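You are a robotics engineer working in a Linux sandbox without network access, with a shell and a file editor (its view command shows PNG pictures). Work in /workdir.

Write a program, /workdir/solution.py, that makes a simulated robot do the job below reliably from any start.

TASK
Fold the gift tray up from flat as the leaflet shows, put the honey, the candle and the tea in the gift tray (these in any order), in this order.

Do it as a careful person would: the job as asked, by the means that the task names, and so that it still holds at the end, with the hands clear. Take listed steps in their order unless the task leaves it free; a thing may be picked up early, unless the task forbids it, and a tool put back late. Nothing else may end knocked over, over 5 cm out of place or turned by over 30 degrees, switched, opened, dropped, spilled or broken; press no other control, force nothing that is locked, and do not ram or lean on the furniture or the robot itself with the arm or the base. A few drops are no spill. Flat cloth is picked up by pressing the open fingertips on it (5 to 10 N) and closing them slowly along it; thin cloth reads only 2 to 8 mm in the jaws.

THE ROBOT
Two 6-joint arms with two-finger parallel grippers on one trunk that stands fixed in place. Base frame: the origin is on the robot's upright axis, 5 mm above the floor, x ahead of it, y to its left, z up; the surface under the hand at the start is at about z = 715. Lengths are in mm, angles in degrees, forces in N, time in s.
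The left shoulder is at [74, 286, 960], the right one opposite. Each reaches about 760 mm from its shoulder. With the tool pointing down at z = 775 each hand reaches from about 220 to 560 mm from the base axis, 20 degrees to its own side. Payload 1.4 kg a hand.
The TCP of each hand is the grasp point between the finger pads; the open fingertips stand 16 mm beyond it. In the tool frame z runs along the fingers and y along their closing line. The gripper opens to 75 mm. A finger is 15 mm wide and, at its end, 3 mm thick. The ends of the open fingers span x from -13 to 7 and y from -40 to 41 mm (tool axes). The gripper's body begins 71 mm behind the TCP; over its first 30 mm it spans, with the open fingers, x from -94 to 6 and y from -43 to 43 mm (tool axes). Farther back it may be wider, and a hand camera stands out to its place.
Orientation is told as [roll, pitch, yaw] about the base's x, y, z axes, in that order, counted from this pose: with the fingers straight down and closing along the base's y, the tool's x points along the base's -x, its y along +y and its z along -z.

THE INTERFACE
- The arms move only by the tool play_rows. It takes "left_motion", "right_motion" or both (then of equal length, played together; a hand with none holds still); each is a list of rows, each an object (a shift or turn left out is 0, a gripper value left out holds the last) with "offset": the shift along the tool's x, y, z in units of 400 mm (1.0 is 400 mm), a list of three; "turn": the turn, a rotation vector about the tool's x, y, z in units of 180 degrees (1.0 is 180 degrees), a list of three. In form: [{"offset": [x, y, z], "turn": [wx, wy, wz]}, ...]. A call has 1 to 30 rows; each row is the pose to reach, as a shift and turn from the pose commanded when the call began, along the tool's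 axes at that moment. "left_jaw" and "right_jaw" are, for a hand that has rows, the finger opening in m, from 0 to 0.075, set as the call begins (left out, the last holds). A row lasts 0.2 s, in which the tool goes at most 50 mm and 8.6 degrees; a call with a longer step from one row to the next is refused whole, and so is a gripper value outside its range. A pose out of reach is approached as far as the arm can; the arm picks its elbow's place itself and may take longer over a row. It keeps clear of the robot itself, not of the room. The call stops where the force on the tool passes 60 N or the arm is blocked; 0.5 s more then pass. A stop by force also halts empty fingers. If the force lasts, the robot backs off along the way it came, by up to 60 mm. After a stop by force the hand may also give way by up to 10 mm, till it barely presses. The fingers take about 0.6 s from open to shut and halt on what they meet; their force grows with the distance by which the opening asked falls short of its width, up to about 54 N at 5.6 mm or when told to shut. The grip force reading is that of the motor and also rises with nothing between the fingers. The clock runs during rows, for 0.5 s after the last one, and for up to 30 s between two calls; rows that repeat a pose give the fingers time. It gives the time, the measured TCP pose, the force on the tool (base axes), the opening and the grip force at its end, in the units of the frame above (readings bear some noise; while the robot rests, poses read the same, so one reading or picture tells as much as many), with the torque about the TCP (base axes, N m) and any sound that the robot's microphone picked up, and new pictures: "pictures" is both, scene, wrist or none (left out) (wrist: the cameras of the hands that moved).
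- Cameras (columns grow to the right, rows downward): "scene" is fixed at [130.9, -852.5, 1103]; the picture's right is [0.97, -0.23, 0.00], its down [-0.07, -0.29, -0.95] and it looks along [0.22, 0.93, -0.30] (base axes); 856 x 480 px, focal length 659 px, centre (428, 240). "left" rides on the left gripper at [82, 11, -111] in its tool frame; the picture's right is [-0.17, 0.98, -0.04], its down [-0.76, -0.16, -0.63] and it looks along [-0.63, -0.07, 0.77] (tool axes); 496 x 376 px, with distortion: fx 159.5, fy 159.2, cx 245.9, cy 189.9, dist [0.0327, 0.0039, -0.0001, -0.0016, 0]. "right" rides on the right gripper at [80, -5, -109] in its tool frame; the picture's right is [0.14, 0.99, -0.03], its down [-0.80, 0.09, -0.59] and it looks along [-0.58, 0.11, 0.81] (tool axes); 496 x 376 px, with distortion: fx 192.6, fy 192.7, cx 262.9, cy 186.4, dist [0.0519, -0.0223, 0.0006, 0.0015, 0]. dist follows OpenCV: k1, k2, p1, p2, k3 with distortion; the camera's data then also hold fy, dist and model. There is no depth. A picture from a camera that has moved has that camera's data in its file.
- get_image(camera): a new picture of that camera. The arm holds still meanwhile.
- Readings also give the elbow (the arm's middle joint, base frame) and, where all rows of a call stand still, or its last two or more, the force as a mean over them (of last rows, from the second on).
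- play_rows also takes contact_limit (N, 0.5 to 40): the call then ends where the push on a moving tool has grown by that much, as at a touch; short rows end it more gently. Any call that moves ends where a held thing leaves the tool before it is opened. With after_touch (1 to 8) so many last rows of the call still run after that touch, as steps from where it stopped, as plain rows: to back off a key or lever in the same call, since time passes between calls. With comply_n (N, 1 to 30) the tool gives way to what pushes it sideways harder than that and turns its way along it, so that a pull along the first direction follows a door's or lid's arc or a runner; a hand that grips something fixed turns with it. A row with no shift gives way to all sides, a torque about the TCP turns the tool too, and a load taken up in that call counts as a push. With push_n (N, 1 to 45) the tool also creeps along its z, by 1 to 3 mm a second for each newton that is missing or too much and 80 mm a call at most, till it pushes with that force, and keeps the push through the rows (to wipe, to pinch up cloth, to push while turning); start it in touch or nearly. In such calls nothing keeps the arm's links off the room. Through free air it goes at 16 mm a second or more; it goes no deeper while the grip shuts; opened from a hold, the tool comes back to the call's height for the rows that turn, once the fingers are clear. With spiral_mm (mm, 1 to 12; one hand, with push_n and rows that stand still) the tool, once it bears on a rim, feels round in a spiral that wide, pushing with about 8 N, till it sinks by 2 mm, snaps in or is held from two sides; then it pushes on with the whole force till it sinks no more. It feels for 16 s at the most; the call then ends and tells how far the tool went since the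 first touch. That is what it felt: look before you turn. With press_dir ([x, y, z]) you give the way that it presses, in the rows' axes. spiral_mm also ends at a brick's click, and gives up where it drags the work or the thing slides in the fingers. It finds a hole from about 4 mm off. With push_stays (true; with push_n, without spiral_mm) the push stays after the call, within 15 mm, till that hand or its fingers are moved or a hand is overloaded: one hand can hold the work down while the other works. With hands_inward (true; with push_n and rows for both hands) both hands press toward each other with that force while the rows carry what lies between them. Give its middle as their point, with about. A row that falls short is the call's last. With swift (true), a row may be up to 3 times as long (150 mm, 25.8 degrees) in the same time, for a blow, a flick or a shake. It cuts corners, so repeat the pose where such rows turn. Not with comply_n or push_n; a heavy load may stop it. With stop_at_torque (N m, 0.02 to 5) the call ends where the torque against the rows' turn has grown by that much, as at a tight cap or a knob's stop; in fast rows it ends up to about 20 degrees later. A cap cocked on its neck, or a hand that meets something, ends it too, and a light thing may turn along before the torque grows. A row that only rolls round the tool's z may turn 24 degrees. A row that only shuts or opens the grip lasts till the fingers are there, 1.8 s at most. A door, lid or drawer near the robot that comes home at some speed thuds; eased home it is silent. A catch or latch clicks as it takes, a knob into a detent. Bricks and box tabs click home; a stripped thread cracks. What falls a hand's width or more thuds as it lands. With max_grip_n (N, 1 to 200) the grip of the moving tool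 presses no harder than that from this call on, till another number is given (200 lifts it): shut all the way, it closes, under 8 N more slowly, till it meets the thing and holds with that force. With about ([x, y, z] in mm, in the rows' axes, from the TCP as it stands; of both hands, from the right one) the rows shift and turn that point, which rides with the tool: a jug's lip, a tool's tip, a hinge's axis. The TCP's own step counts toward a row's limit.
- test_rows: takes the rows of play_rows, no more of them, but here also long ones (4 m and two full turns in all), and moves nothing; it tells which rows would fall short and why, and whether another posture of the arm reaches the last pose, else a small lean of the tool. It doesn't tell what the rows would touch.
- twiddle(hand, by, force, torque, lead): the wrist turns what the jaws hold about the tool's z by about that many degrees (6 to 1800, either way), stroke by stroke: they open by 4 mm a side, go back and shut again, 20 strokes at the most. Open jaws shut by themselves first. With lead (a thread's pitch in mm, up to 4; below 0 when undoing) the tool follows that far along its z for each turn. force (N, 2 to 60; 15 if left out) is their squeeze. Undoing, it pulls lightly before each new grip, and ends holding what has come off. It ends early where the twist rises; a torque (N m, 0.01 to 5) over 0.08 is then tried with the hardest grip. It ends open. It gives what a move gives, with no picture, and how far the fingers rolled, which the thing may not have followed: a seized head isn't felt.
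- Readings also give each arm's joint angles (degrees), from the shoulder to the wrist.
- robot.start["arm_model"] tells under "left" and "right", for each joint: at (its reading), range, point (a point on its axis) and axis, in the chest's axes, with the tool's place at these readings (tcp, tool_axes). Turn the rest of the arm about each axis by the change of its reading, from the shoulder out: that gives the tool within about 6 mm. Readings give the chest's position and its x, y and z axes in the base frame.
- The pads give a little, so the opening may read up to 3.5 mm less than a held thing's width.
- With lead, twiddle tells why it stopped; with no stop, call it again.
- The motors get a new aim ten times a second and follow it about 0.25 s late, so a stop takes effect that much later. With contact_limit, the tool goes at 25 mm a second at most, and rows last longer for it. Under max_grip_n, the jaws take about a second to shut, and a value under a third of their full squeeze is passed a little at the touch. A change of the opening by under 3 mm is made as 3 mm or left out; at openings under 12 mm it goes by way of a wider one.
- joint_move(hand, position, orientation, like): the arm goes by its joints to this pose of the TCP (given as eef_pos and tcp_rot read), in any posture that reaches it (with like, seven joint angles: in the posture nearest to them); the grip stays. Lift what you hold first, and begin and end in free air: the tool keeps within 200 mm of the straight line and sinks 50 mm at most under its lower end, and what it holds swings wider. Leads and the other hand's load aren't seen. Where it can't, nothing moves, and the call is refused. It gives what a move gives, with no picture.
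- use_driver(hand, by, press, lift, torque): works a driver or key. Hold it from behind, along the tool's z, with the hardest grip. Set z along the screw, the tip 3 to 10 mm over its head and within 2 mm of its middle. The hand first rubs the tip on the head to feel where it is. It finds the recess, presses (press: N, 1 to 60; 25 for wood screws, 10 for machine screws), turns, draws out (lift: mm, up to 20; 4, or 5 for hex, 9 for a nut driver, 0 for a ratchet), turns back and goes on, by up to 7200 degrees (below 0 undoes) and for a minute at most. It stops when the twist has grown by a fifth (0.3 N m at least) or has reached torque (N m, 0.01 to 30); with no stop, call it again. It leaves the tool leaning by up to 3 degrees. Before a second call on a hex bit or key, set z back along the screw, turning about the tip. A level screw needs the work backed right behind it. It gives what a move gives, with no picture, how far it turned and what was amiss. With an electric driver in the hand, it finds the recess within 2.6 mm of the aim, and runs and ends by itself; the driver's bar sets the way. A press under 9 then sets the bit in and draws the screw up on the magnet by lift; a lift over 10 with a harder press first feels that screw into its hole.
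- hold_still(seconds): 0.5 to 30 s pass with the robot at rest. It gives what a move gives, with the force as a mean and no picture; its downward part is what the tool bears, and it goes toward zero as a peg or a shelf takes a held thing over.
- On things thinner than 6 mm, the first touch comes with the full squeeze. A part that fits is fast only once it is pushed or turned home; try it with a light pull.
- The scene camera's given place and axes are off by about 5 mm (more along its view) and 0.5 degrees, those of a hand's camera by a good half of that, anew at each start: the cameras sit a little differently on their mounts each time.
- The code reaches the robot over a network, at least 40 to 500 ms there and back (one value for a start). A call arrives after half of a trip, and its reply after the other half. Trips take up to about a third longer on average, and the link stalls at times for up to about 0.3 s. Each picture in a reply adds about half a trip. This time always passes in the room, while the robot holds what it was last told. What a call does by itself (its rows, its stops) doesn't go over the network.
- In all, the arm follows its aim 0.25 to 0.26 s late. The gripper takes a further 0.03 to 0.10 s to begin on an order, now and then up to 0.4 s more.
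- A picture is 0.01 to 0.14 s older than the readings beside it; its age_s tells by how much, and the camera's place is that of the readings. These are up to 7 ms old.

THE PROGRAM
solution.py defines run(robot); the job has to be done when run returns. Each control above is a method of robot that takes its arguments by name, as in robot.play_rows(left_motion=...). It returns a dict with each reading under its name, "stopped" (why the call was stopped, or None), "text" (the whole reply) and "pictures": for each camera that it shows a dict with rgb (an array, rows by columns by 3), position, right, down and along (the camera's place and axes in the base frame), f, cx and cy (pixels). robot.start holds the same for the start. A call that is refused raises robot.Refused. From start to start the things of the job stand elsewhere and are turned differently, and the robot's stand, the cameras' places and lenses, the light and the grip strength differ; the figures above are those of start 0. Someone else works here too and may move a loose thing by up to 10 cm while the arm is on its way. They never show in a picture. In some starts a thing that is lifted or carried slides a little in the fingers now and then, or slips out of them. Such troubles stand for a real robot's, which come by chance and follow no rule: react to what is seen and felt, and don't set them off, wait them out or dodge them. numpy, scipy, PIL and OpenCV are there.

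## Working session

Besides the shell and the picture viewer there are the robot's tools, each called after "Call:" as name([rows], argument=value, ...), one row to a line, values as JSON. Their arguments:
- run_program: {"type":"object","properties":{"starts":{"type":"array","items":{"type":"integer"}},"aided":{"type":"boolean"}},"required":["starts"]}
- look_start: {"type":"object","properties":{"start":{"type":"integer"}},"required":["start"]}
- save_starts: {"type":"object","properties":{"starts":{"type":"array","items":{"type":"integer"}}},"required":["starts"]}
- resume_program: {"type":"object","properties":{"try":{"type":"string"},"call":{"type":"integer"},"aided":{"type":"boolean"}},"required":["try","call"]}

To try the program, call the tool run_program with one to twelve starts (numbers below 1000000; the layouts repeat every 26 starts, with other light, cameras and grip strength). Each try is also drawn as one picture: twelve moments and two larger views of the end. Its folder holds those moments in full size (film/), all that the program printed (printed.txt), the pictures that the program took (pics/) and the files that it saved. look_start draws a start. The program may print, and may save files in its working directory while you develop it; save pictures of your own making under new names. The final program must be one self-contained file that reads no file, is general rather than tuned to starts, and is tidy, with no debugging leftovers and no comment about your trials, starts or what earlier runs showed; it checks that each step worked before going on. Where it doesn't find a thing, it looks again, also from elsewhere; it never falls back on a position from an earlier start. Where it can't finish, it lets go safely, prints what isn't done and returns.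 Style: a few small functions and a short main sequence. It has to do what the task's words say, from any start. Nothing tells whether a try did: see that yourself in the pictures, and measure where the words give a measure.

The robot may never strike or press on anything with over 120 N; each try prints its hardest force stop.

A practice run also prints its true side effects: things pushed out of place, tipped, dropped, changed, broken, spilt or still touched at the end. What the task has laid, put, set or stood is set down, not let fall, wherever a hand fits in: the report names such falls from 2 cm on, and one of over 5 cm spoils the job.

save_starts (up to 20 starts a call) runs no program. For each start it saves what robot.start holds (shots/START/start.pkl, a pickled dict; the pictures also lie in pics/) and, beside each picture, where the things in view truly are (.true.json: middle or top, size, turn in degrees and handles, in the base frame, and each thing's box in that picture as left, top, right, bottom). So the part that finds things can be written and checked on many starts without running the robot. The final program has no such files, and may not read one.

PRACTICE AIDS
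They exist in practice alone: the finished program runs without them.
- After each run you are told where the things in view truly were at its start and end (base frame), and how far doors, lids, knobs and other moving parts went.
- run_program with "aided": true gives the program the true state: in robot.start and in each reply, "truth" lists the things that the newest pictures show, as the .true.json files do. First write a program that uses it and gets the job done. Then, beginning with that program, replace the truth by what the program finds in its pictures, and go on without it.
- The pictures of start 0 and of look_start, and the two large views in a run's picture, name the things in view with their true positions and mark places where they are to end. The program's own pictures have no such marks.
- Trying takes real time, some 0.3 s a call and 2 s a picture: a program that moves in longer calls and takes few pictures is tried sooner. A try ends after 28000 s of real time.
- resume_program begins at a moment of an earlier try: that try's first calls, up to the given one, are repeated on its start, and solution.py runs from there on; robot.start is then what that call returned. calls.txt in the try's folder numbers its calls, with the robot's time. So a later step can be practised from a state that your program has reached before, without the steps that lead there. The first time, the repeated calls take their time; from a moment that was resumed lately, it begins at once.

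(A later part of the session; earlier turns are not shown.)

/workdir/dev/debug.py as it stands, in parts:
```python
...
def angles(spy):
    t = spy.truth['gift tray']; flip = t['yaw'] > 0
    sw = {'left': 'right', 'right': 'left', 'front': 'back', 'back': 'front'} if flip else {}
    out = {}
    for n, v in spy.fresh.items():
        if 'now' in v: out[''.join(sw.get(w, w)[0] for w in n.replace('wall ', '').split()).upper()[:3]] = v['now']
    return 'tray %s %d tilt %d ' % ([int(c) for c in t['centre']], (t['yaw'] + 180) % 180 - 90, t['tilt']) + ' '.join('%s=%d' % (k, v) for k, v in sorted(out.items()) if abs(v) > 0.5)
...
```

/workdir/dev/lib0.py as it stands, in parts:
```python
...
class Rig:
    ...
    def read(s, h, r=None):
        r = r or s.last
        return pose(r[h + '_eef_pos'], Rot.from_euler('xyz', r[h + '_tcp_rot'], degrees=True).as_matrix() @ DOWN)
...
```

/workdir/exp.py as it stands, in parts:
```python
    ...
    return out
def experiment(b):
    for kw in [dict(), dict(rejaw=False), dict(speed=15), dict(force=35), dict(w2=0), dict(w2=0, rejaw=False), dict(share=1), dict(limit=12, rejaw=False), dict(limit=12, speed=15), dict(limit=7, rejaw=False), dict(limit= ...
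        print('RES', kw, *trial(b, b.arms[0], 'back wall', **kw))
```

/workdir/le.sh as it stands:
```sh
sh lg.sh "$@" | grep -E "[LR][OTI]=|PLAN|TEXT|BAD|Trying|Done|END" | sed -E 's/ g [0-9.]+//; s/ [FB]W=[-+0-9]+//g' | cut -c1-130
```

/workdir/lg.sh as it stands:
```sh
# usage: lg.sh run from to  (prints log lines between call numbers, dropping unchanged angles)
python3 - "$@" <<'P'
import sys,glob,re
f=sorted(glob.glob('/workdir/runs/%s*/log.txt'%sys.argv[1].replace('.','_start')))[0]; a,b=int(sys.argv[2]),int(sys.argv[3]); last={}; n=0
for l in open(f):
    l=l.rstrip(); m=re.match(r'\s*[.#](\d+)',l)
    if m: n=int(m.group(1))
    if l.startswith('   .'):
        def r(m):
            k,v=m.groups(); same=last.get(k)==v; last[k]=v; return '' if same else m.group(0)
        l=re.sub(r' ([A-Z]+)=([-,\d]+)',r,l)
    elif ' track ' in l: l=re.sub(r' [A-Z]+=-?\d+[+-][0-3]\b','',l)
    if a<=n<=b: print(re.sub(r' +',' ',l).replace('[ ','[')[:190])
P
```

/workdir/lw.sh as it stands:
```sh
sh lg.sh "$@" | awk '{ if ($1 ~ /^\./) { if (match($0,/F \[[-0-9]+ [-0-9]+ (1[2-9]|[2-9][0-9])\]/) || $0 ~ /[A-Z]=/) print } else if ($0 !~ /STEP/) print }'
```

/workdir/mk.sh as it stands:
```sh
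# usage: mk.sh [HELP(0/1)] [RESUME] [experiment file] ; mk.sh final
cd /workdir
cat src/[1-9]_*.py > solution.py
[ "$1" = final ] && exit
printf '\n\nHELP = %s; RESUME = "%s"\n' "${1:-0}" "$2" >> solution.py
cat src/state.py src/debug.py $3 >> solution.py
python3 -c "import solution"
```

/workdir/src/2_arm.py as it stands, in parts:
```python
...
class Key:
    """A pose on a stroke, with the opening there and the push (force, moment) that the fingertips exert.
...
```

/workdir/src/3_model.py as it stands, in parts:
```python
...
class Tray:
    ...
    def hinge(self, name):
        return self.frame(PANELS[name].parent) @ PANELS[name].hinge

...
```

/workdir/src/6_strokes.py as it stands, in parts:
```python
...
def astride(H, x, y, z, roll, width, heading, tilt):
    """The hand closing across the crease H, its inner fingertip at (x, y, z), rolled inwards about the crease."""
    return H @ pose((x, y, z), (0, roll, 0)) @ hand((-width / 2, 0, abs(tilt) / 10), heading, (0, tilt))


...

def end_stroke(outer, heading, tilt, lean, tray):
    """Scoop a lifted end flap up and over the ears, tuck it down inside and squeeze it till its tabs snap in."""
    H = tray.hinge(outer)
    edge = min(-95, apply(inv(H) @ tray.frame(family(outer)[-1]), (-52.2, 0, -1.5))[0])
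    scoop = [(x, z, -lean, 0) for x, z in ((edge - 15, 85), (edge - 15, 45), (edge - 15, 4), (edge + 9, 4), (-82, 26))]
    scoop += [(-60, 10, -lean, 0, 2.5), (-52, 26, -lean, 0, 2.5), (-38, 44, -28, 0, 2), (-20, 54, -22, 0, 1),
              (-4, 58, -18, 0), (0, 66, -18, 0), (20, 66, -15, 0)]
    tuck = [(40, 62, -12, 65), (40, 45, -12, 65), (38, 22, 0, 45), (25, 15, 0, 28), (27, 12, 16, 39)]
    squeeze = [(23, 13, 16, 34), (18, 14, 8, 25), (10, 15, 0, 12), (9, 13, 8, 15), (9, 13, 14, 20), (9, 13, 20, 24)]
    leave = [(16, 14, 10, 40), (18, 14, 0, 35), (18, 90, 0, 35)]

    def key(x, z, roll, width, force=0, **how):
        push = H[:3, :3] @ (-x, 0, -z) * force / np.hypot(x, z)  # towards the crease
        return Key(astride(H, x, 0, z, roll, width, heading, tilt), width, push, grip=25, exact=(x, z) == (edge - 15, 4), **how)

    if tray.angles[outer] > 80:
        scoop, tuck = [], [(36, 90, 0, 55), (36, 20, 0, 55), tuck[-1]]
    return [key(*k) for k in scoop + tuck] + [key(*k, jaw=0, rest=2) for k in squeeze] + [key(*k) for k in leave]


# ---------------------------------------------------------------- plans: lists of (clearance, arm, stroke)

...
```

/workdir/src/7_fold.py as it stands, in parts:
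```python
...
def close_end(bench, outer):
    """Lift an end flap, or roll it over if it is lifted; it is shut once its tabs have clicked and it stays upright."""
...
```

```bash
cd /workdir && sh le.sh 042.3 362 410 | cut -c1-150; echo; sh le.sh 042.2 322 365 | cut -c1-150; sh lg.sh 051 300 320 | cut -c1-220 | grep -v "^ \." ; grep "^   .326" runs/051_start1/log.txt
```

```text
#362 t757 PLAN 1.0 r hold_stroke [] + 1.0 l end_stroke ['left outer', 90, 0, 42]
 .384 l [-4 188 20] err [-4 -2 -2] F [2 2 -2] w 0.0 (370,105,-8) LO=2 LT=35
 .385 l [-6 168 42] err [-6 -1 -2] F [2 2 -2] w 0.0 (370,105,-8) LO=10 LT=52 LI=4
 .386 l [-6 145 61] err [-6 4 -3] F [4 3 -1] w 0.0 (370,105,-8) LO=27 LT=62 LI=6
 .387 l [-6 110 68] err [-6 4 0] F [4 3 1] w 0.0 (370,105,-8) LBE=85 LO=51 LT=74 LI=8
 .388 l [-7 84 67] err [-7 1 0] F [2 1 0] w 0.0 (370,105,-8) LFE=88 LBE=87 LO=73 LT=73
 .389 l [-6 92 59] err [-6 -3 2] F [-1 0 4] w 65.5 (370,105,-8) LFE=89 LBE=89 LO=87 LT=70 LI=7
 .390 l [-6 92 43] err [-6 -3 3] F [-1 0 4] w 65.5 (370,105,-8) LO=84 LT=90 LI=9
 .391 l [-6 82 28] err [-6 -6 4] F [-4 0 3] w 46.1 (370,105,-8) LFE=90 LBE=90 LO=90 LT=99 LI=24
 .392 l [-5 91 21] err [-5 -1 5] F [0 0 5] w 26.2 (370,105,-8) LFE=89 LBE=89 LI=51
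 .393 l [-5 90 19] err [-5 -5 0] F [-2 1 4] w 39.8 (370,105,-8) LT=98
 .394 l [-4 98 21] err [-4 2 2] F [1 -1 0] w 24.0 (370,105,-8) LFE=90 LBE=90 LT=74 LI=94
 .395 l [-3 99 22] err [-3 1 5] F [3 1 1] w 10.8 (370,105,-8) LT=60 LI=119
 .396 l [-3 99 22] err [-3 -1 5] F [3 -1 3] w 8.4 (370,105,-8) LT=59
 .397 l [-4 98 20] err [-4 -4 5] F [-5 3 4] w 10.1 (370,105,-8) LT=67 LI=112
#398 TEXT heard: click, click
 .398 l [-5 100 20] err [-5 -4 3] F [-7 5 3] w 13.4 (370,105,-8) LT=79 LI=101
 .399 l [-5 101 21] err [-5 -5 2] F [-4 7 4] w 16.1 (370,105,-8) LT=86 LI=94
 .400 l [-4 108 19] err [-4 1 0] F [3 0 -2] w 40.3 (370,105,-8) LFE=89 LBE=89 LO=89 LT=85 LI=93
#404 track (370,105,-8) d[1.2 0.4 1.2] -0.2 tilt0 LFE=89-4 LBE=89-7 LT=85+4 LI=93-4
#404 t826 PLAN 1.0 l hold_stroke [] + 0.9 r nudge_stroke ['right outer', 10, -90, 0, 5]
#409 track (371,105,-8) d[0.1 -0.4 1. ] -0.1 tilt0 LT=85+4 LI=93-4

#322 t671 PLAN 0.3 r hold_stroke [] + 0.9 l end_stroke ['left outer', 90, -20, 28]
 .341 l [-4 209 5] err [-4 4 -2] F [2 3 -1] w 0.0 (373,-10,0) LT=18
 .342 l [-4 203 19] err [-4 13 -4] F [-2 5 1] w 0.0 (373,-10,0) LT=29 LI=3
 .343 l [-3 178 43] err [-3 8 -3] F [-2 3 -1] w 0.0 (373,-10,0) LO=4 LT=50 LI=11
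 .344 l [-4 149 62] err [-4 7 -3] F [-1 3 -2] w 0.0 (373,-10,0) LO=19 LT=70 LI=10
 .345 l [-4 112 68] err [-4 6 -2] F [-3 3 1] w 0.0 (373,-10,0) LBE=83 LO=43 LT=84 LI=9
 .346 l [-4 87 68] err [-4 3 -2] F [-3 3 1] w 0.0 (373,-9,0) LFE=86 LBE=86 LO=65 LT=83 LI=8
 .347 l [-2 95 61] err [-2 -1 2] F [-1 0 3] w 64.9 (373,-9,0) LFE=88 LBE=88 LO=83 LT=76 LI=6
 .348 l [-2 94 45] err [-2 -1 3] F [-2 0 5] w 65.1 (373,-9,0) LO=81 LT=92 LI=11
 .349 l [-2 81 30] err [-2 -6 5] F [-3 2 4] w 45.3 (373,-9,0) LFE=94 LBE=90 LO=90 LT=99 LI=22
 .350 l [0 89 25] err [0 -3 6] F [-1 0 8] w 32.7 (373,-9,0) LFE=91 LBE=89 LT=98 LI=41 RBE=75
 .351 l [1 92 19] err [1 -3 -2] F [-1 3 -1] w 39.3 (373,-9,0) LFE=90 LBE=90 LT=99 LI=52
 .352 l [2 96 21] err [2 0 0] F [1 0 0] w 30.1 (373,-9,0) LFE=93 LBE=92 LT=88 LI=72
 .353 l [2 98 23] err [2 0 4] F [-1 1 2] w 18.2 (373,-9,0) LFE=92 LT=73 LI=96
 .354 l [3 101 23] err [3 1 5] F [0 -2 3] w 8.7 (374,-9,0) LFE=89 LBE=89 LT=68 LI=111
 .355 l [1 100 22] err [1 -1 4] F [-2 5 4] w 10.8 (374,-9,0) LFE=90 LBE=90 LT=76 LI=104
#356 TEXT heard: click, click
 .356 l [1 101 22] err [1 -2 3] F [-3 8 3] w 13.8 (374,-9,0) LT=82 LI=98
 .357 l [1 103 22] err [1 -2 2] F [-2 9 4] w 16.8 (374,-9,0) LT=85 LI=94
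 .358 l [0 107 22] err [1 0 1] F [2 -1 -2] w 39.8 (374,-9,0) LFE=89 LBE=89 LO=89 LI=93
#362 track (374,-9,0) d[5. 2. -0.6] 1.9 tilt0 LFE=89-5 LBE=89-7 LT=85+4 LI=93-63
#362 t739 PLAN 1.0 l hold_stroke [] + 1.0 r nudge_stroke ['right outer', 0, -90, 0, 5]
#305 track (374,-6,-1) d[1.8 2.8 1. ] 2.4 tilt0 LT=28-28 LI=0+32
#305 t681 STEP left outer
#305 t681 PLAN 0.8 r hold_stroke [] + 1.0 l end_stroke ['left outer', 90, 0, 42]
#310 track (374,-5,-1) d[2.9 0.9 -0.1] 2.2 tilt0 LT=28-28 LI=0+32
#319 track (375,-7,-1) d[1.1 0.7 -0.1] 1.7 tilt0 LT=28-28 LI=0+31 RBE=77+5
   .326 l [ -1 199   5] err [-1 -1  0] F [ 3  1 -2] w 0.0 g 42.1 (375,-7,-1) FW=78 BW=73 LFE=85 LBE=74 LT=28 RFE=84 RBE=77
```

```bash
cd /workdir && python3 -c "
import cv2,numpy as np
a=[cv2.imread('runs/051_start1/v%04d.png'%n) for n in (305,319,350,382)]
cv2.imwrite('m1.png',np.vstack([np.hstack(a[:2]),np.hstack(a[2:])]))"
```

```text
(no output)
```

View /workdir/m1.png

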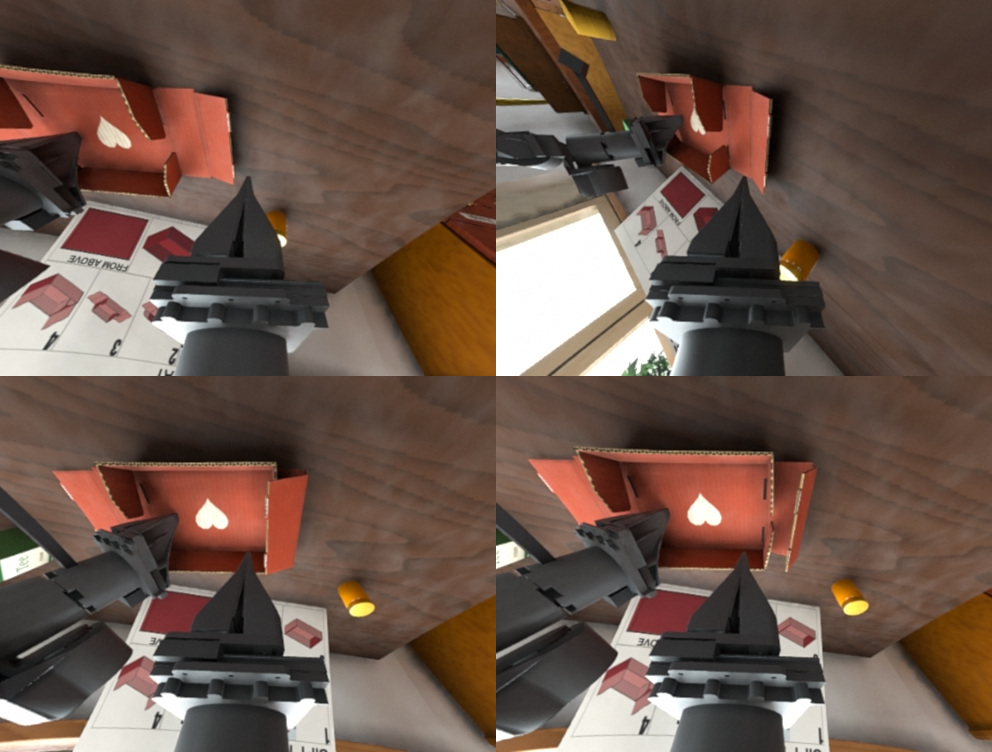

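```bash
cd /workdir && sh le.sh 042.2 388 432 | cut -c1-150; grep "^   .410" runs/042_start2/log.txt; echo;  sh le.sh 042.3 505 550 | cut -c1-150; grep "^   .384" runs/042_start3/log.txt
```

```text
 .388 r [-2 -166 63] err [-2 1 -10] F [1 -1 0] w 0.0 (374,-9,0) RO=6 RT=66 RI=12
 .389 r [0 -168 99] err [0 1 1] F [0 1 -2] w 0.0 (374,-9,0) RT=33
#391 track (374,-9,0) d[1. -1.6 -0.5] 0.9 tilt0 LT=85+4 RO=6-6
#391 t789 PLAN 0.8 l hold_stroke [] + 0.8 r end_stroke ['right outer', -90, 0, 28]
#396 track (374,-9,0) d[1.4 2.3 1. ] 1.3 tilt0 LT=85+4
#405 track (374,-9,0) d[0.3 -1.2 0.6] 1.0 tilt0 LT=85+4
 .411 r [-4 -190 18] err [-4 0 -3] F [1 -1 -3] w 0.0 (374,-9,0) RO=4 RT=38 RI=1
 .412 r [-3 -172 40] err [-3 -3 -4] F [-1 -1 -2] w 0.0 (374,-9,0) RO=11 RT=49 RI=4
 .413 r [-3 -149 57] err [-3 -7 -6] F [1 -3 -3] w 0.0 (374,-9,0) RBE=76 RO=24 RT=63 RI=7
 .414 r [-4 -118 63] err [-4 -13 -6] F [-3 -4 1] w 0.0 (374,-9,0) RBE=79 RO=40 RT=80 RI=9
 .415 r [-4 -93 64] err [-4 -10 -3] F [-4 -4 0] w 0.0 (374,-9,0) RFE=84 RBE=81 RO=47 RT=94
 .416 r [-3 -99 59] err [-3 -3 2] F [0 -1 3] w 64.9 (374,-9,0) RFE=83 RBE=76 RO=16 RT=97 RI=8
 .417 r [-4 -99 42] err [-3 -4 2] F [-1 0 4] w 64.9 (374,-9,0) RT=117
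 .418 r [-4 -91 27] err [-4 -3 4] F [-3 -3 3] w 44.9 (374,-9,0) RFE=92 RBE=92 RO=8 RT=137
 .419 r [-4 -99 19] err [-3 -7 2] F [0 0 4] w 29.9 (374,-9,0) RFE=94 RBE=94 RO=3 RT=146
 .420 r [-4 -94 18] err [-4 1 -1] F [-3 -2 1] w 38.9 (374,-9,0) RFE=96 RBE=96 RO=7 RT=144 RI=7
 .421 r [-3 -105 20] err [-3 -9 1] F [2 1 0] w 15.4 (374,-9,0) RFE=89 RBE=89 RT=145
 .422 r [-2 -106 21] err [-2 -8 3] F [4 2 2] w 14.5 (374,-9,0) RFE=88 RBE=88 RT=148 RI=4
 .423 r [-2 -106 22] err [-2 -6 5] F [4 3 3] w 14.0 (374,-9,0) RO=-1 RT=149 RI=3
 .425 r [-4 -102 23] err [-4 2 6] F [-2 -2 5] w 9.2 (374,-9,0) RT=148 RI=4
 .426 r [-4 -101 26] err [-4 5 7] F [-3 -2 4] w 6.2 (374,-9,0) RT=147
 .427 r [-1 -88 27] err [-1 19 8] F [1 5 3] w 39.8 (374,-9,0) RFE=87 RBE=87 RT=143 RI=6
 .428 r [0 -98 21] err [0 5 6] F [1 2 0] w 34.7 (374,-9,0) RFE=89 RBE=89 RT=147
 .429 r [-1 -101 90] err [-1 1 -1] F [1 0 -1] w 34.7 (374,-9,0) RFE=83 RBE=76 RO=12 RI=1
#431 track (374,-9,0) d[0.6 1.1 0.4] 1.1 tilt0 LT=85+4 RO=12+15 RT=147-98 RI=1+26
#431 BAD
#431 t856 PLAN 0.8 l hold_stroke [] + 0.9 r end_stroke ['right outer', -90, 0, 28]
 .432 r [-1 -213 82] err [-1 0 -4] F [3 -1 -1] w 0.0 (374,-9,0) RT=88
   .410 r [  -4 -197    3] err [-4  0 -3] F [ 2 -2 -1] w 0.0 g 41.3 (374,-9,0) FW=88 BW=88 LFE=89 LBE=89 LO=89 LT=85 LI=93 RFE=83 RBE=75 RT=33

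 .505 r [-10 -198 55] err [0 -8 -6] F [1 -5 0] w 0.0 (368,109,-9) RT=17 RI=14
 .506 r [-10 -187 61] err [0 -9 -7] F [1 -3 0] w 0.0 (368,109,-9) RO=10 RT=35
 .507 r [-10 -174 64] err [0 -8 -9] F [1 -3 1] w 0.0 (368,109,-9) RO=5 RT=55 RI=13
 .508 r [-5 -167 99] err [5 2 1] F [0 0 -2] w 0.0 (368,109,-9) RT=25 RI=-1
#510 track (368,109,-9) d[1.7 -2.3 -0.4] -0.6 tilt0 LT=85+4 LI=93-4 RO=5-6 RT=25-25 RI=-1+29
#510 t994 PLAN 0.5 l hold_stroke [] + 0.3 r end_stroke ['right outer', -90, 0, 42]
#515 track (368,109,-9) d[-0. 2.9 0.7] -0.2 tilt0 LT=85+4 LI=93-4 RT=25-25 RI=-1+29
#524 track (368,108,-9) d[-3.5 -0.3 0.5] -0.0 tilt0 LT=85+4 LI=93-4 RT=25-25 RI=-1+29
 .531 r [2 -200 8] err [2 1 3] F [-2 -4 3] w 0.0 (369,109,-9) RT=23
 .532 r [2 -193 21] err [2 -3 -1] F [0 -4 -1] w 0.0 (369,109,-9) RT=34 RI=3
 .533 r [2 -172 42] err [2 -3 -2] F [0 -2 -2] w 0.0 (369,109,-9) RO=8 RT=50 RI=9
 .534 r [2 -149 61] err [2 -8 -2] F [-2 -5 1] w 0.0 (369,109,-9) RO=27 RT=58
 .535 r [2 -114 68] err [2 -8 0] F [-2 -6 2] w 0.0 (369,109,-9) RFE=86 RBE=85 RO=49 RT=75
 .536 r [2 -86 70] err [2 -3 3] F [-3 -4 1] w 0.0 (369,109,-9) RFE=88 RBE=88 RO=74 RT=69 RI=7
 .537 r [4 -95 63] err [4 0 6] F [-1 0 3] w 65.0 (369,109,-9) RFE=89 RBE=89 RO=88 RT=66 RI=6
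 .538 r [4 -94 46] err [4 2 6] F [0 0 3] w 65.0 (369,109,-9) RO=85 RT=87 RI=9
 .539 r [3 -82 35] err [3 6 11] F [-3 -4 4] w 45.6 (369,109,-9) RFE=90 RBE=90 RO=90 RT=99 RI=16
 .540 r [5 -91 26] err [5 2 10] F [0 1 6] w 27.8 (369,109,-9) RI=45
 .541 r [6 -90 21] err [6 5 2] F [-3 -5 0] w 38.9 (369,109,-9) RI=50
 .542 r [7 -99 24] err [7 -2 5] F [2 2 -3] w 21.8 (369,109,-9) RT=70 RI=101
 .543 r [7 -100 25] err [7 -2 8] F [3 2 1] w 11.3 (369,109,-9) RT=60 RI=119
 .544 r [8 -99 24] err [8 0 7] F [4 4 1] w 8.4 (369,109,-9) RT=59
 .545 r [7 -100 23] err [7 2 7] F [-2 -8 2] w 11.0 (370,108,-9) RT=71 RI=108
#546 TEXT heard: click, click
 .546 r [9 -101 23] err [9 3 6] F [-4 -9 2] w 14.2 (371,108,-8) RT=81 RI=98
 .547 r [10 -101 23] err [10 4 5] F [-3 -10 3] w 17.3 (372,108,-8) RT=88 RI=91
 .548 r [5 -109 22] err [5 -2 3] F [2 4 -2] w 40.3 (372,108,-8) RFE=89 RBE=89 RO=89 RT=85 RI=93
   .384 l [ -4 188  20] err [-4 -2 -2] F [ 2  2 -2] w 0.0 g 36.1 (370,105,-8) FW=90 BW=91 LFE=86 LBE=82 LO=2 LT=35 RFE=83 RBE=82
```

```bash
cd /workdir && sh lg.sh 051 125 235 | grep -v "^ \." | cut -c1-200; grep -h -E "track" runs/051_start1/log.txt | head -12 | cut -c1-200
```

```text
#125 t274 STEP back wall
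#125 t274 PLAN 1.0 l wall_stroke ['back wall', -70, 90, 0, 40]
#127 track (373,-16,-4) d[1.9 2.9 1.2] 1.6 tilt0
#144 track (358,-12,-3) d[1.3 0.7 2. ] 1.6 tilt0
#144 t317 STEP back wall
#144 t317 PLAN 1.0 l wall_stroke ['back wall', -35, 90, 0, 40]
#146 track (358,-12,-3) d[0.7 0.5 2.2] 1.9 tilt0
#161 track (331,-10,-3) d[2.3 3.2 3. ] 2.4 tilt0
#161 t358 STEP back wall
#161 t358 PLAN 1.0 l wall_stroke ['back wall', 0, 90, 0, 40]
#163 track (331,-10,-3) d[1.2 -0.4 2.9] 2.1 tilt0
#177 track (315,-13,-2) d[3. 2.8 2.8] 1.7 tilt0
#177 t398 PLAN 1.0 l grip_stroke ['back wall', np.float64(79.41564023953067), -35, 90, -10]
#179 track (315,-13,-2) d[1.4 0.7 1.6] 2.1 tilt0
#192 track (370,-9,-2) d[4.2 1.6 0.7] 2.2 tilt0
#192 t434 STEP left front ear
#192 t434 PLAN 1.0 r hold_stroke [] + 1.0 l ear_stroke ['left front ear', 60, 45, array([0., 0.])]
#195 track (370,-9,-2) d[1.6 3. -0.5] 2.4 tilt0
#204 track (370,-9,-2) d[4.4 -0.9 -1.2] 2.3 tilt0 FW=78-4 BW=77+4
#211 track (370,-9,-2) d[1.9 1.9 0.2] 2.2 tilt0
#211 t478 STEP left back ear
#211 t478 PLAN 0.4 r hold_stroke [] + 1.0 l ear_stroke ['left back ear', 75, 0, array([12., 0.])]
#216 track (371,-8,-2) d[3.4 0.1 -0.9] 2.1 tilt0
#226 track (371,-8,-2) d[-1.5 1.6 0.8] 2.1 tilt0
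#233 track (371,-7,-2) d[-0.1 1.8 0.7] 2.3 tilt0
#233 t529 STEP right front ear
#233 t529 PLAN 0.3 l hold_stroke [] + 1.0 r ear_stroke ['right front ear', -75, 0, array([0., 0.])]
#127 track (373,-16,-4) d[1.9 2.9 1.2] 1.6 tilt0 FW=78-1 LBE=0+2
#144 track (358,-12,-3) d[1.3 0.7 2. ] 1.6 tilt0 FW=78+0 BW=22-2
#146 track (358,-12,-3) d[0.7 0.5 2.2] 1.9 tilt0 FW=78+0 BW=22-1
#161 track (331,-10,-3) d[2.3 3.2 3. ] 2.4 tilt0 FW=78+0 BW=36+3
#163 track (331,-10,-3) d[ 1.2 -0.4  2.9] 2.1 tilt0 FW=78+0 BW=36+2
#177 track (315,-13,-2) d[3.  2.8 2.8] 1.7 tilt0 FW=78+0 BW=77+2 LBE=-1-2 RBE=-1-1
#179 track (315,-13,-2) d[1.4 0.7 1.6] 2.1 tilt0 FW=78+1 BW=77-1 LBE=-1-1 RBE=-1+0
#192 track (370,-9,-2) d[4.2 1.6 0.7] 2.2 tilt0 FW=78-3 BW=77+3 LFE=0+1 LBE=-1+0 RFE=0+1 RBE=-1+0
#195 track (370,-9,-2) d[ 1.6  3.  -0.5] 2.4 tilt0 FW=78+0 BW=77+2 LFE=0+1 LBE=-1-1 RBE=-1-1
#204 track (370,-9,-2) d[ 4.4 -0.9 -1.2] 2.3 tilt0 FW=78-4 BW=77+4 LBE=-1+0 RBE=-1-1
#211 track (370,-9,-2) d[1.9 1.9 0.2] 2.2 tilt0 FW=78+1 BW=77+3 LFE=85+0 LBE=-1+0 RBE=-1-1
#216 track (371,-8,-2) d[ 3.4  0.1 -0.9] 2.1 tilt0 FW=78+0 BW=77+2 LFE=85+0 LBE=-1-1 RBE=-1-1
```

```bash
cd /workdir && sh lg.sh 051 335 349 | sed -E 's/ g [0-9.]+//' | cut -c1-170; sh lg.sh 051 216 233 | sed -E 's/ g [0-9.]+//' | cut -c1-140; sh lw.sh 046 60 125 | cut -c1-150 | tail -42
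```

```text
 .335 l [-1 97 64] err [-1 2 7] F [-2 0 4] w 65.0 (375,-7,-1) BW=74 LFE=105 LBE=105 LO=93 LT=53 LI=10
 .336 l [-1 93 53] err [-1 -2 14] F [-1 0 7] w 65.0 (375,-7,-1) BW=75 LFE=109 LBE=106 LT=48 LI=29 RBE=75
 .337 l [-1 84 51] err [-1 -4 28] F [-2 4 12] w 44.5 (376,-6,-1) LFE=110 LBE=104 LO=94 LT=35 LI=58
 .338 l [0 90 48] err [0 -3 31] F [-1 1 18] w 32.2 (376,-6,-1) LFE=99 LBE=96 LO=92 LT=13 LI=93 RBE=74
 .339 l [0 91 50] err [0 -4 32] F [-2 2 13] w 38.9 (376,-6,-1) BW=76 LFE=96 LBE=95 LO=91 LT=20 LI=92
 .340 l [1 96 47] err [1 -1 28] F [3 -2 9] w 27.2 (377,-5,-1) LFE=89 LBE=89 LO=89 LT=23 LI=103 RBE=73
 .341 l [1 99 49] err [1 1 31] F [1 0 11] w 18.2 (377,-5,-1) BW=77 LI=106 RBE=72
 .342 l [1 99 49] err [1 0 32] F [2 0 12] w 15.1 (377,-5,-1) LT=21 LI=109
 .343 l [0 99 48] err [0 -3 33] F [-1 4 15] w 15.1 (378,-5,-1) BW=78 LFE=91 LBE=91 LO=90 LT=24 RBE=71
 .344 l [1 100 48] err [1 -4 31] F [-2 2 13] w 14.6 (379,-4,0) FW=80 BW=79 LT=29 LI=111 RBE=70
 .345 l [1 103 47] err [1 -3 29] F [-2 2 11] w 14.3 (380,-4,0) FW=81 BW=80 LFE=89 LBE=89 LO=89 LT=36 LI=114 RBE=68
 .346 l [-1 101 22] err [-1 -7 3] F [3 -4 -1] w 40.3 (380,-3,0) BW=81 LO=88 LT=45 LI=104 RBE=67
 .347 l [-1 97 19] err [0 -5 3] F [3 -4 0] w 36.4 (380,-3,0) LI=102
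 .348 l [1 100 95] err [1 -3 4] F [0 0 -1] w 33.6 (380,-3,0) BW=77 LFE=85 LBE=81 LO=52 LT=30 LI=66
 .349 l [-2 80 130] err [-2 -3 0] F [1 1 -2] w 0.0 (380,-3,0)
#216 track (371,-8,-2) d[3.4 0.1 -0.9] 2.1 tilt0
 .217 r [-1 -56 94] err [-1 -1 -3] F [-3 0 2] w 0.0 (371,-8,-2)
 .218 r [-3 -56 11] err [-3 -1 -3] F [0 1 2] w 0.0 (371,-8,-2)
 .219 r [-1 -55 12] err [-1 0 -2] F [1 0 -1] w 0.0 (371,-8,-2)
 .220 r [-1 -54 13] err [-1 1 -1] F [-1 1 -1] w 0.0 (371,-8,-2)
 .221 r [0 -54 14] err [0 1 0] F [-1 1 -1] w 0.0 (371,-8,-2)
 .222 r [2 -55 9] err [2 0 4] F [-2 0 2] w 0.0 (371,-8,-2)
 .223 r [-3 -59 6] err [-3 -4 1] F [-3 -3 37] w 0.0 (371,-8,-2)
 .224 r [-3 -59 5] err [-2 -4 0] F [-5 -3 36] w 0.0 (371,-8,-2)
 .225 l [88 147 79] err [0 0 -1] F [-5 3 0] w 0.0 (371,-8,-2)
#226 track (371,-8,-2) d[-1.5 1.6 0.8] 2.1 tilt0
 .227 l [88 149 76] err [-2 1 -3] F [4 -1 0] w 0.0 (371,-8,-2)
 .228 l [86 148 6] err [-4 0 -2] F [0 0 1] w 0.0 (371,-8,-2)
 .229 l [44 61 20] err [-2 2 -1] F [-4 2 0] w 0.0 (371,-8,-2) LBE=147
 .230 l [27 121 34] err [-1 3 -2] F [-1 0 -2] w 0.0 (371,-8,-2) BW=73 LBE=81
 .231 l [28 121 100] err [-1 2 -1] F [1 0 -2] w 0.0 (371,-8,-2)
 .232 l [31 82 127] err [-2 2 -3] F [-4 2 0] w 0.0 (371,-7,-2)
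#233 track (371,-7,-2) d[-0.1 1.8 0.7] 2.3 tilt0
#233 t529 STEP right front ear
#233 t529 PLAN 0.3 l hold_stroke [] + 1.0 r ear_stroke ['right front ear', -75, 0, array([0., 0.])]
 .64 r [-86 43 5] err [-4 8 6] F [2 0 27] w 74.8 g 0.0 (340,-1,-37)
 .65 r [-85 43 5] err [-4 8 6] F [-2 -1 26] w 66.1 g 12.5 (337,2,-37)
 .66 r [-75 44 25] err [-7 9 5] F [-2 -1 22] w 44.2 g 12.6 (349,-4,-39) FW=70
 .67 r [-85 45 2] err [-3 10 1] F [0 -2 10] w 75.0 g 0.0 (354,-8,-38) FW=36
#71 track (354,-8,-39) d[0.9 4.8 2.1] 2.5 tilt0 LFE=0-50
#71 BAD
#71 t154 PLAN 1.0 r wall_stroke ['front wall', 0, 90, 0, 40]
#73 track (354,-8,-39) d[0.3 4.2 0.8] 3.0 tilt0
 .80 r [-79 7 6] err [-3 7 7] F [1 -2 26] w 74.5 g 0.0 (354,-8,-39)
 .81 r [-77 7 5] err [-2 7 6] F [-1 -1 27] w 62.7 g 6.0 (350,-5,-39) FW=40
 .82 r [-56 8 12] err [5 8 -7] F [-1 -1 20] w 12.0 g 2.8 (352,-6,-39) FW=130
 .83 r [-81 6 3] err [-4 6 2] F [-1 -1 12] w 74.8 g 0.1 (358,-11,-39) FW=69
#87 track (359,-11,-39) d[3. 2.3 0.3] 2.2 tilt0 LFE=0+6
#87 t188 PLAN 1.0 r wall_stroke ['front wall', 0, 90, 0, 30]
#89 track (359,-11,-39) d[0.6 2.1 0.2] 2.6 tilt0 LFE=0+4
 .96 r [-54 7 6] err [0 7 6] F [0 -3 30] w 75.0 g 0.1 (359,-11,-39)
 .97 r [-42 11 9] err [2 11 6] F [-2 -1 27] w 54.9 g 0.1 (363,-9,-39) FW=84
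 .98 r [-37 12 21] err [3 12 6] F [-2 -3 25] w 54.0 g 0.1 (363,-9,-39) FW=105
 .99 r [-35 12 18] err [1 12 6] F [-3 -1 25] w 43.4 g 0.0 (362,-8,-39) FW=117
 .100 r [-32 12 16] err [-1 12 7] F [-2 0 26] w 32.5 g 0.2 (363,-8,-39) FW=134
 .101 r [-32 12 14] err [-6 13 7] F [-3 1 27] w 22.7 g 7.4 (368,-13,-40) FW=139 LFE=-9 RFE=-9
 .102 r [-32 13 14] err [-6 13 7] F [-2 2 26] w 22.7 g 7.3 (368,-13,-40)
 .103 r [-38 13 18] err [-4 13 7] F [1 3 21] w 38.6 g 0.1 (370,-14,-40) FW=110
 .104 r [-46 13 18] err [-1 13 7] F [1 0 22] w 59.1 g 0.1 (373,-16,-40) FW=82
 .105 r [-52 13 8] err [-1 13 7] F [1 -2 19] w 70.0 g 0.1 (375,-17,-40)
#109 track (375,-17,-41) d[5.3 4. -0.4] 2.5 tilt0 FW=82-4
#109 t233 PLAN 1.0 l grip_stroke ['front wall', np.float64(78.04546629605447), 0, -90, 0]
#112 track (375,-17,-41) d[0.2 1.9 -0.7] 2.2 tilt0
 .118 l [-74 0 36] err [-2 0 -2] F [1 -1 0] w 2.5 g 19.2 (372,-14,-41) FW=81
 .119 l [-59 -44 36] err [-5 -2 -2] F [3 -1 0] w 2.5 g 18.6 (372,-16,-5) FW=78
#125 track (373,-16,-4) d[-3. 4.6 1.3] -1.2 tilt0 FW=78+5 RFE=0-14
#125 BAD
#125 t273 PLAN 1.0 l wall_stroke ['back wall', -70, 90, 0, 40]
```

```bash
cd /workdir && cat ed.py && python3 - <<'P'
import re
p='src/6_strokes.py'; s=open(p).read()
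a=s.index('def end_stroke'); b=s.index('# ---------------------------------------------------------------- plans')
s=s[:a]+'''def end_stroke(outer, heading, tilt, lean, tray):
    """Scoop a lifted end flap up and over the ears, tuck it down inside and squeeze it till its tabs snap in."""
    def key(x, z, roll, width, force=0, **how):
        push = H[:3, :3] @ (-x, 0, -z) * force / np.hypot(x, z)  # towards the crease
        return Key(astride(H, x, 0, z, roll, width, heading, tilt), width, push, grip=25, exact=(x, z) == (edge - 15, 4), **how)

    H, edge = tray.hinge(outer), -110 if tray.angles[outer] < 35 else -95
    scoop = [(x, z, -lean, 0) for x, z in ((edge - 15, 85), (edge - 15, 45), (edge - 15, 4), (edge + 12, 4), (-82, 26))]
    lift = [(-60, 10, -lean, 0, 2.5), (-52, 26, -lean, 0, 2.5), (-38, 44, -28, 15, 2), (-20, 54, -28, 45, 1), (-4, 58, -28, 45)]
    tuck = [(4, 62, -28, 45), (15, 57, -26, 45), (28, 49, -20, 44), (37, 40, -12, 46), (36, 22, 0, 42), (25, 15, 0, 28), (27, 12, 16, 39)]
    squeeze = [(23, 13, 16, 34), (18, 14, 8, 25), (10, 15, 0, 12), (9, 13, 8, 15), (9, 13, 14, 20), (9, 13, 20, 24)]
    leave = [(16, 14, 10, 40), (18, 14, 0, 35), (18, 90, 0, 35)]
    return [key(*k) for k in scoop + lift + tuck] + [key(*k, jaw=0, rest=2) for k in squeeze] + [key(*k) for k in leave]


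'''+s[b:]
open(p,'w').write(s)
open('exp.py','w').write('''
def experiment(b):
    for i in range(2):
        if b.tabs['left outer'] < 2: close_end(b, 'left outer')
''')
P
sh mk.sh 1 051_start1/s305 exp.py
```

```text
def sub(f, old, new, count=1):
    f='/workdir/src/'+f; s=open(f).read()
    assert old in s, (f, old[:60])
    open(f,'w').write(s.replace(old,new) if count==0 else s.replace(old,new,count))
def cut(f, start, end, new):
    f='/workdir/src/'+f; s=open(f).read(); a=s.index(start); b=s.index(end,a) if end else len(s)
    open(f,'w').write(s[:a]+new+s[b:])
```

Call:
resume_program(try="051_start1", call=305, aided=true)

```text
start 1: the program ran to its end; ended at 841 s after 90 calls; force stops 0; side effects: gift is still touched; gift right front ear is still touched; picture: runs/052_start1/film.png
truly, at the start (base frame, mm): gift tray middle [331.0, 6.0, 728.0], turned -126.0 degrees; honey middle [536.0, 274.0, 757.0], turned 123.0 degrees; gift tray inside top [334.0, 3.0, 729.0], turned -126.0 degrees; candle middle [203.0, -351.0, 762.0], turned 82.0 degrees; tea middle [441.0, -353.0, 762.0], turned 138.0 degrees; gift tray right back ear middle [328.0, -153.0, 728.0], turned to 0.0 degrees (shut 90.0, open 0.0); gift tray front wall middle [256.0, 61.0, 728.0], turned to 0.0 degrees (shut 90.0, open 0.0); gift tray right front ear middle [180.0, -44.0, 728.0], turned to 0.0 degrees (shut 90.0, open 0.0); gift tray right outer wall middle [254.0, -99.0, 728.0], turned to 0.0 degrees (shut 90.0, open 0.0); gift tray left front ear middle [333.0, 164.0, 728.0], turned to 0.0 degrees (shut 90.0, open 0.0); gift tray left outer wall middle [408.0, 110.0, 728.0], turned to 0.0 degrees (shut 90.0, open 0.0); gift tray back wall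 middle [406.0, -50.0, 728.0], turned to 0.0 degrees (shut 90.0, open 0.0); gift tray right wall top middle [236.0, -123.0, 728.0], turned to 0.0 degrees (shut 90.0, open 0.0); gift tray right inner wall middle [219.0, -147.0, 728.0], turned to 0.0 degrees (shut 90.0, open 0.0); gift tray left wall top middle [425.0, 134.0, 728.0], turned to 0.0 degrees (shut 90.0, open 0.0); gift tray left back ear middle [481.0, 56.0, 728.0], turned to 0.0 degrees (shut 90.0, open 0.0)
truly, at the end (base frame, mm): gift tray middle [383.0, 6.0, 728.0], turned -90.0 degrees; honey middle [536.0, 274.0, 757.0], turned 123.0 degrees; gift tray inside top [387.0, 6.0, 729.0], turned -90.0 degrees; candle middle [203.0, -351.0, 762.0], turned 82.0 degrees; tea middle [441.0, -353.0, 762.0], turned 138.0 degrees; gift tray right front ear middle [344.0, -102.0, 754.0], turned to 74.7 degrees (shut 90.0, open 0.0); gift tray right outer wall middle [384.0, -124.0, 728.0], turned to 0.2 degrees (shut 90.0, open 0.0); gift tray right back ear middle [428.0, -104.0, 758.0], turned to 69.7 degrees (shut 90.0, open 0.0); gift tray left inner wall middle [383.0, 113.0, 799.0], turned to 1.5 degrees (shut 90.0, open 0.0); gift tray front wall middle [315.0, 6.0, 754.0], turned to 86.9 degrees (shut 90.0, open 0.0); gift tray right wall top middle [384.0, -154.0, 728.0], turned to -0.0 degrees (shut 90.0, open 0.0); gift tray back wall middle [456.0, 6.0, 754.0], turned to 77.6 degrees (shut 90.0, open 0.0); gift tray left wall top middle [383.0, 132.0, 777.0], turned to 67.8 degrees (shut 90.0, open 0.0); gift tray right inner wall middle [384.0, -183.0, 728.0], turned to -0.0 degrees (shut 90.0, open 0.0); gift tray left back ear middle [427.0, 101.0, 759.0], turned to 100.1 degrees (shut 90.0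, open 0.0); gift tray left front ear middle [344.0, 100.0, 754.0], turned to 100.2 degrees (shut 90.0, open 0.0)
truly, parts that move: gift tray right back ear turns from 90 (shut) to 0 (open) degrees: 0 at the start, -3.2 to 149.9 on the way, 69.7 at the end; gift tray front wall turns from 90 (shut) to 0 (open) degrees: 0 at the start, 0 to 87.2 on the way, 86.9 at the end; gift tray right front ear turns from 90 (shut) to 0 (open) degrees: 0 at the start, 0 to 152.9 on the way, 74.7 at the end; gift tray right outer wall turns from 90 (shut) to 0 (open) degrees: 0 at the start, 0 to 0.3 on the way, 0.2 at the end; gift tray left front ear turns from 90 (shut) to 0 (open) degrees: 0 at the start, 0 to 171.8 on the way, 100.2 at the end; gift tray left outer wall turns from 90 (shut) to 0 (open) degrees: 0 at the start, 0 to 108.3 on the way, 61.6 at the end; gift tray back wall turns from 90 (shut) to 0 (open) degrees: 0 at the start, 0 to 135.8 on the way, 77.6 at the end; gift tray right wall top turns from 90 (shut) to 0 (open) degrees: 0 at the start, 0 to 0 on the way, -0 at the end
#350 BAD
END calls 395 time 840.6 cpu 9
```

```bash
cd /workdir; sed -i 's/; s\/ \[FB\]W=\[-+0-9\]+\/\/g//' le.sh; sh le.sh 052 320 400
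```

```text
 .327 l [-3 186 29] err [-2 1 1] F [3 2 -1] w 0.0 (375,-6,-1) LO=4 LT=40 LI=4
 .328 l [-1 163 14] err [-1 0 3] F [0 3 2] w 0.0 (375,-6,-1) LO=8 LT=49 LI=5 RBE=77
 .329 l [-1 157 25] err [-1 2 -2] F [4 5 -2] w 0.0 (375,-6,-1) LO=22 LT=39 LI=2
 .330 l [-2 149 41] err [-2 1 -1] F [0 3 -1] w 14.8 (375,-6,-1) LO=48 LT=35 LI=1
 .331 l [-2 148 43] err [-2 5 -2] F [1 3 -2] w 44.8 (375,-6,-1) LBE=80 LO=64 LT=34
 .332 l [-2 131 48] err [-2 4 -1] F [-1 2 -2] w 44.8 (375,-6,-1) LFE=87 LBE=86 LO=80 LT=33
 .333 l [-1 123 54] err [-1 4 2] F [0 2 -2] w 44.8 (375,-6,-1) LFE=88 LBE=88 LO=86
 .334 l [-1 110 53] err [-1 2 4] F [-3 4 2] w 44.8 (375,-6,-1) LFE=106 LBE=101 LO=93 LT=42 LI=2
 .335 l [-1 107 53] err [-1 11 10] F [-2 5 6] w 44.5 (375,-6,-1) LFE=117 LBE=106 LO=94 LT=50 LI=6 RBE=76
 .336 l [-1 96 49] err [-1 8 13] F [-2 5 6] w 44.5 (375,-6,-1) FW=69 BW=68 LFE=146 LBE=145 LO=104 LT=61
 .337 l [-1 93 50] err [-1 5 27] F [-3 5 12] w 41.4 (375,-6,-1) FW=67 BW=67 LFE=152 LBE=152 LO=106 LT=69
 .338 l [0 89 47] err [0 -4 31] F [0 0 16] w 28.3 (375,-6,-1) FW=66 BW=66 LFE=156 LBE=156 LO=107 LT=74 LI=3
 .339 l [-1 90 52] err [0 -5 34] F [-3 3 14] w 38.9 (375,-6,-1) FW=65 BW=65 LFE=159 LBE=159 LO=108 LT=78 LI=2
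 .340 l [2 84 50] err [3 -13 31] F [1 -3 9] w 0.0 (377,-2,-1) FW=66 BW=66 LFE=158 LBE=157 LO=101 LT=83 LI=3 RBE=71
 .341 l [3 81 48] err [3 -16 31] F [1 -3 8] w 0.0 (377,-2,-1) FW=68 LFE=160 LBE=159 LO=104 LT=82 LI=2
 .342 l [3 80 48] err [3 -19 31] F [2 -3 11] w 0.0 (377,-2,-1) FW=69 LFE=161 LBE=160 LO=105 LI=1
 .343 l [2 80 47] err [2 -22 32] F [-3 0 13] w 0.0 (377,-1,-1) FW=68 LO=106
 .346 l [2 97 35] err [2 -10 16] F [0 -2 3] w 40.0 (377,-1,-1) FW=65 BW=65 LFE=171 LBE=171 LT=115 LI=4
 .347 l [2 96 24] err [2 -7 8] F [3 -3 0] w 36.1 (377,-1,-1) LFE=166 LBE=166 LO=90 LT=125 LI=7
 .348 l [0 100 97] err [0 -3 5] F [-1 0 -2] w 36.1 (377,-1,-1) FW=66 LFE=100 LBE=100 LO=61 LT=67 LI=1
#350 track (377,-1,-1) d[0.2 1.5 0.9] 1.9 tilt0 BW=65+6 LFE=100-12 LBE=100-26 LT=67-50 LI=1+53 RBE=71+11
#350 BAD
#350 t758 PLAN 0.5 r hold_stroke [] + 1.0 l end_stroke ['left outer', 90, 0, 42]
 .375 l [-1 142 43] err [-1 -6 1] F [1 1 -2] w 15.1 (380,1,0) LO=66
 .376 l [-1 142 44] err [-1 -1 -1] F [1 0 -2] w 45.1 (380,1,0) LO=78
 .377 l [-1 127 50] err [-1 0 1] F [0 1 -2] w 45.1 (380,1,0) LFE=101 LO=83
 .378 l [-1 118 56] err [-1 -1 3] F [-1 2 -2] w 45.1 (380,1,0) LFE=100 LO=81
 .379 l [1 105 56] err [1 -3 7] F [-2 1 2] w 45.1 (380,1,0) FW=68 BW=70 LFE=109 LBE=108 LO=88
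 .380 l [1 96 53] err [1 0 10] F [-4 4 5] w 44.8 (380,1,0) FW=72 BW=74 LFE=125 LBE=123 LO=97 LT=66 LI=2
 .381 l [0 96 55] err [0 7 19] F [-2 6 10] w 44.8 (380,1,0) FW=73 LFE=127 LBE=125 LO=98 LT=65 LI=5
 .382 l [0 95 58] err [0 7 35] F [-2 6 16] w 41.4 (380,1,0) FW=74 BW=75 LFE=128 LBE=126 LT=64 LI=8
 .383 l [1 90 56] err [1 -3 39] F [1 1 21] w 27.7 (380,1,0) FW=75 LFE=129 LBE=127 LT=65 LI=10 RFE=83
 .384 l [1 94 62] err [1 -1 43] F [-1 3 17] w 38.4 (381,1,0) BW=76 LFE=130 LBE=128 LO=97 LT=66 LI=11
 .385 l [5 84 57] err [5 -13 38] F [0 -3 11] w 0.0 (383,5,0) FW=78 BW=78 LFE=128 LO=94 LT=76 LI=6 RFE=80
 .386 l [5 85 52] err [5 -12 35] F [1 -3 12] w 0.0 (383,5,0) FW=86 BW=86 LFE=132 LBE=132 LO=92 LT=86 RFE=75
 .387 l [5 86 52] err [5 -14 35] F [1 -2 13] w 0.0 (383,5,0) LI=5
 .389 l [5 86 51] err [5 -18 35] F [-2 0 14] w 0.0 (383,5,0) LO=91 LT=87
 .392 l [4 101 51] err [4 -2 35] F [1 1 13] w 34.4 (383,6,0) LT=88
 .393 l [1 103 94] err [1 0 3] F [0 1 -1] w 34.7 (383,6,0) FW=86 BW=77 LFE=100 LBE=100 LO=61 LT=67 LI=1
#395 track (383,6,0) d[3.4 0.1 -5.1] 1.0 tilt0 FW=86-4 LT=67-43 LI=1+51 RFE=74+10
END calls 395 time 840.6 cpu 9
```

```bash
cd /workdir && for r in 042_start2 042_start3 043_start1 044_start1 045_start1 047_start1 048_start1 049_start1 050_start1; do echo $r; grep -E "^   \..*[FB]W=1[2-9][0-9]" runs/$r/log.txt | sed -E 's/ +/ /g' | cut -c1-150 | head -9; done; grep -n -A8 "if angle > 50" runs/042_start2/solution.py | head -8; grep -n "inset, force\|shut = " runs/042_start2/solution.py
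```

```text
042_start2
 .67 r [51 4 13] err [-11 4 -5] F [-3 -3 34] w 19.1 g 0.1 (344,-14,-1) BW=130
 .85 l [39 -7 16] err [ 4 -7 3] F [ 4 3 40] w 41.6 g 0.0 (349,-14,-1) BW=123 LBE=-1 RBE=-1
 .86 l [35 -7 13] err [ 5 -7 3] F [ 3 2 42] w 32.2 g 3.4 (349,-14,-1) BW=139 LBE=-9 RBE=-9
 .87 l [35 -8 10] err [10 -8 4] F [ 1 2 36] w 21.2 g 6.5 (348,-14,-1) BW=151 LBE=-44 RBE=-44
 .88 l [34 -7 10] err [10 -7 4] F [ 2 2 37] w 20.7 g 4.2 (348,-14,-1) BW=153 LBE=-53 RBE=-53
 .89 l [44 -5 16] err [11 -5 4] F [ 0 0 28] w 38.4 g 0.1 (348,-14,-1) BW=123 LBE=-27 RBE=-27
 .152 l [-50 73 12] err [11 3 -8] F [ 7 -8 24] w 13.3 g 6.1 (371,-10,-1) FW=131 BW=90 LBE=-27 RBE=-27
 .168 l [-36 35 13] err [-5 0 4] F [ 0 -7 29] w 33.8 g 5.5 (367,-10,0) FW=136 BW=89 LFE=-3 LBE=-27 RFE=-3 RBE=-27
 .169 l [-38 36 13] err [-12 1 7] F [ 3 -10 29] w 22.8 g 4.6 (367,-9,0) FW=144 BW=89 LFE=-17 LBE=-27 RFE=-17 RBE=-27
042_start3
 .66 l [49 -2 12] err [-13 -2 -6] F [-8 1 34] w 17.5 g 7.5 (406,82,-1) BW=135 LBE=-2 RBE=-2
 .82 l [38 -4 17] err [ 4 -4 4] F [-1 3 40] w 42.0 g 0.1 (412,82,-1) BW=124
 .83 l [34 0 12] err [0 0 0] F [0 2 4] w 30.5 g 1.6 (412,81,-1) BW=135 LBE=-4 RBE=-4
 .84 l [37 -1 15] err [ 3 -1 3] F [-1 2 5] w 42.5 g 0.0 (411,81,-1) BW=122
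 .97 l [39 -3 16] err [ 4 -3 2] F [-2 3 42] w 41.3 g 0.1 (374,84,-1) BW=125
 .98 l [35 -3 13] err [ 5 -3 3] F [-1 3 42] w 31.7 g 2.2 (374,84,-1) BW=140 LBE=-12 RBE=-12
 .99 l [36 -4 12] err [12 -4 6] F [-3 3 38] w 22.6 g 10.4 (374,83,-1) BW=147 LBE=-22 RBE=-22
 .100 l [36 -4 10] err [12 -4 4] F [ 0 2 36] w 19.2 g 0.2 (374,83,-1) BW=154 LBE=-57 RBE=-57
 .101 l [45 -1 16] err [12 -1 4] F [-3 2 29] w 38.6 g 0.0 (374,83,-1) BW=123 LBE=-29 RBE=-29
043_start1
044_start1
045_start1
047_start1
048_start1
049_start1
050_start1
972:    if angle > 50:
973-        keys += [pinned(4, inset + 5), pinned(roll, inset + 5, 3)]
974-        keys += [pinned(roll, width, 5) for width in np.linspace(inset + 5, shut, 4)[1:]]
975-        keys += [pinned(roll, shut, 5, rest=27), pinned(roll, 40), pinned(roll - 10, 60), pinned(0, 70)]
976-    else:
977-        keys += [pinned(-2.5, 67)] if angle < 5 else []
978-        keys += [pinned(-2.5, span(0), jaw=shut, grip=14, rest=3)]
979-        keys += [pinned(a, span(a), 3, jaw=shut, grip=14, rest=8 * (a == roll)) for a in range(0, roll + 1, 8)]
958:    shut = max(13, inset * cos(roll) + 3 - inset * sin(roll) * np.tan(np.radians(75 - roll)))
990:    now, shut = tray.angles[name], dict(jaw=0, grip=18)
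1297:    width, wide, shut = held.width, min(75, held.width + 16), dict(jaw=0, grip=held.grip, load=held.load)
```

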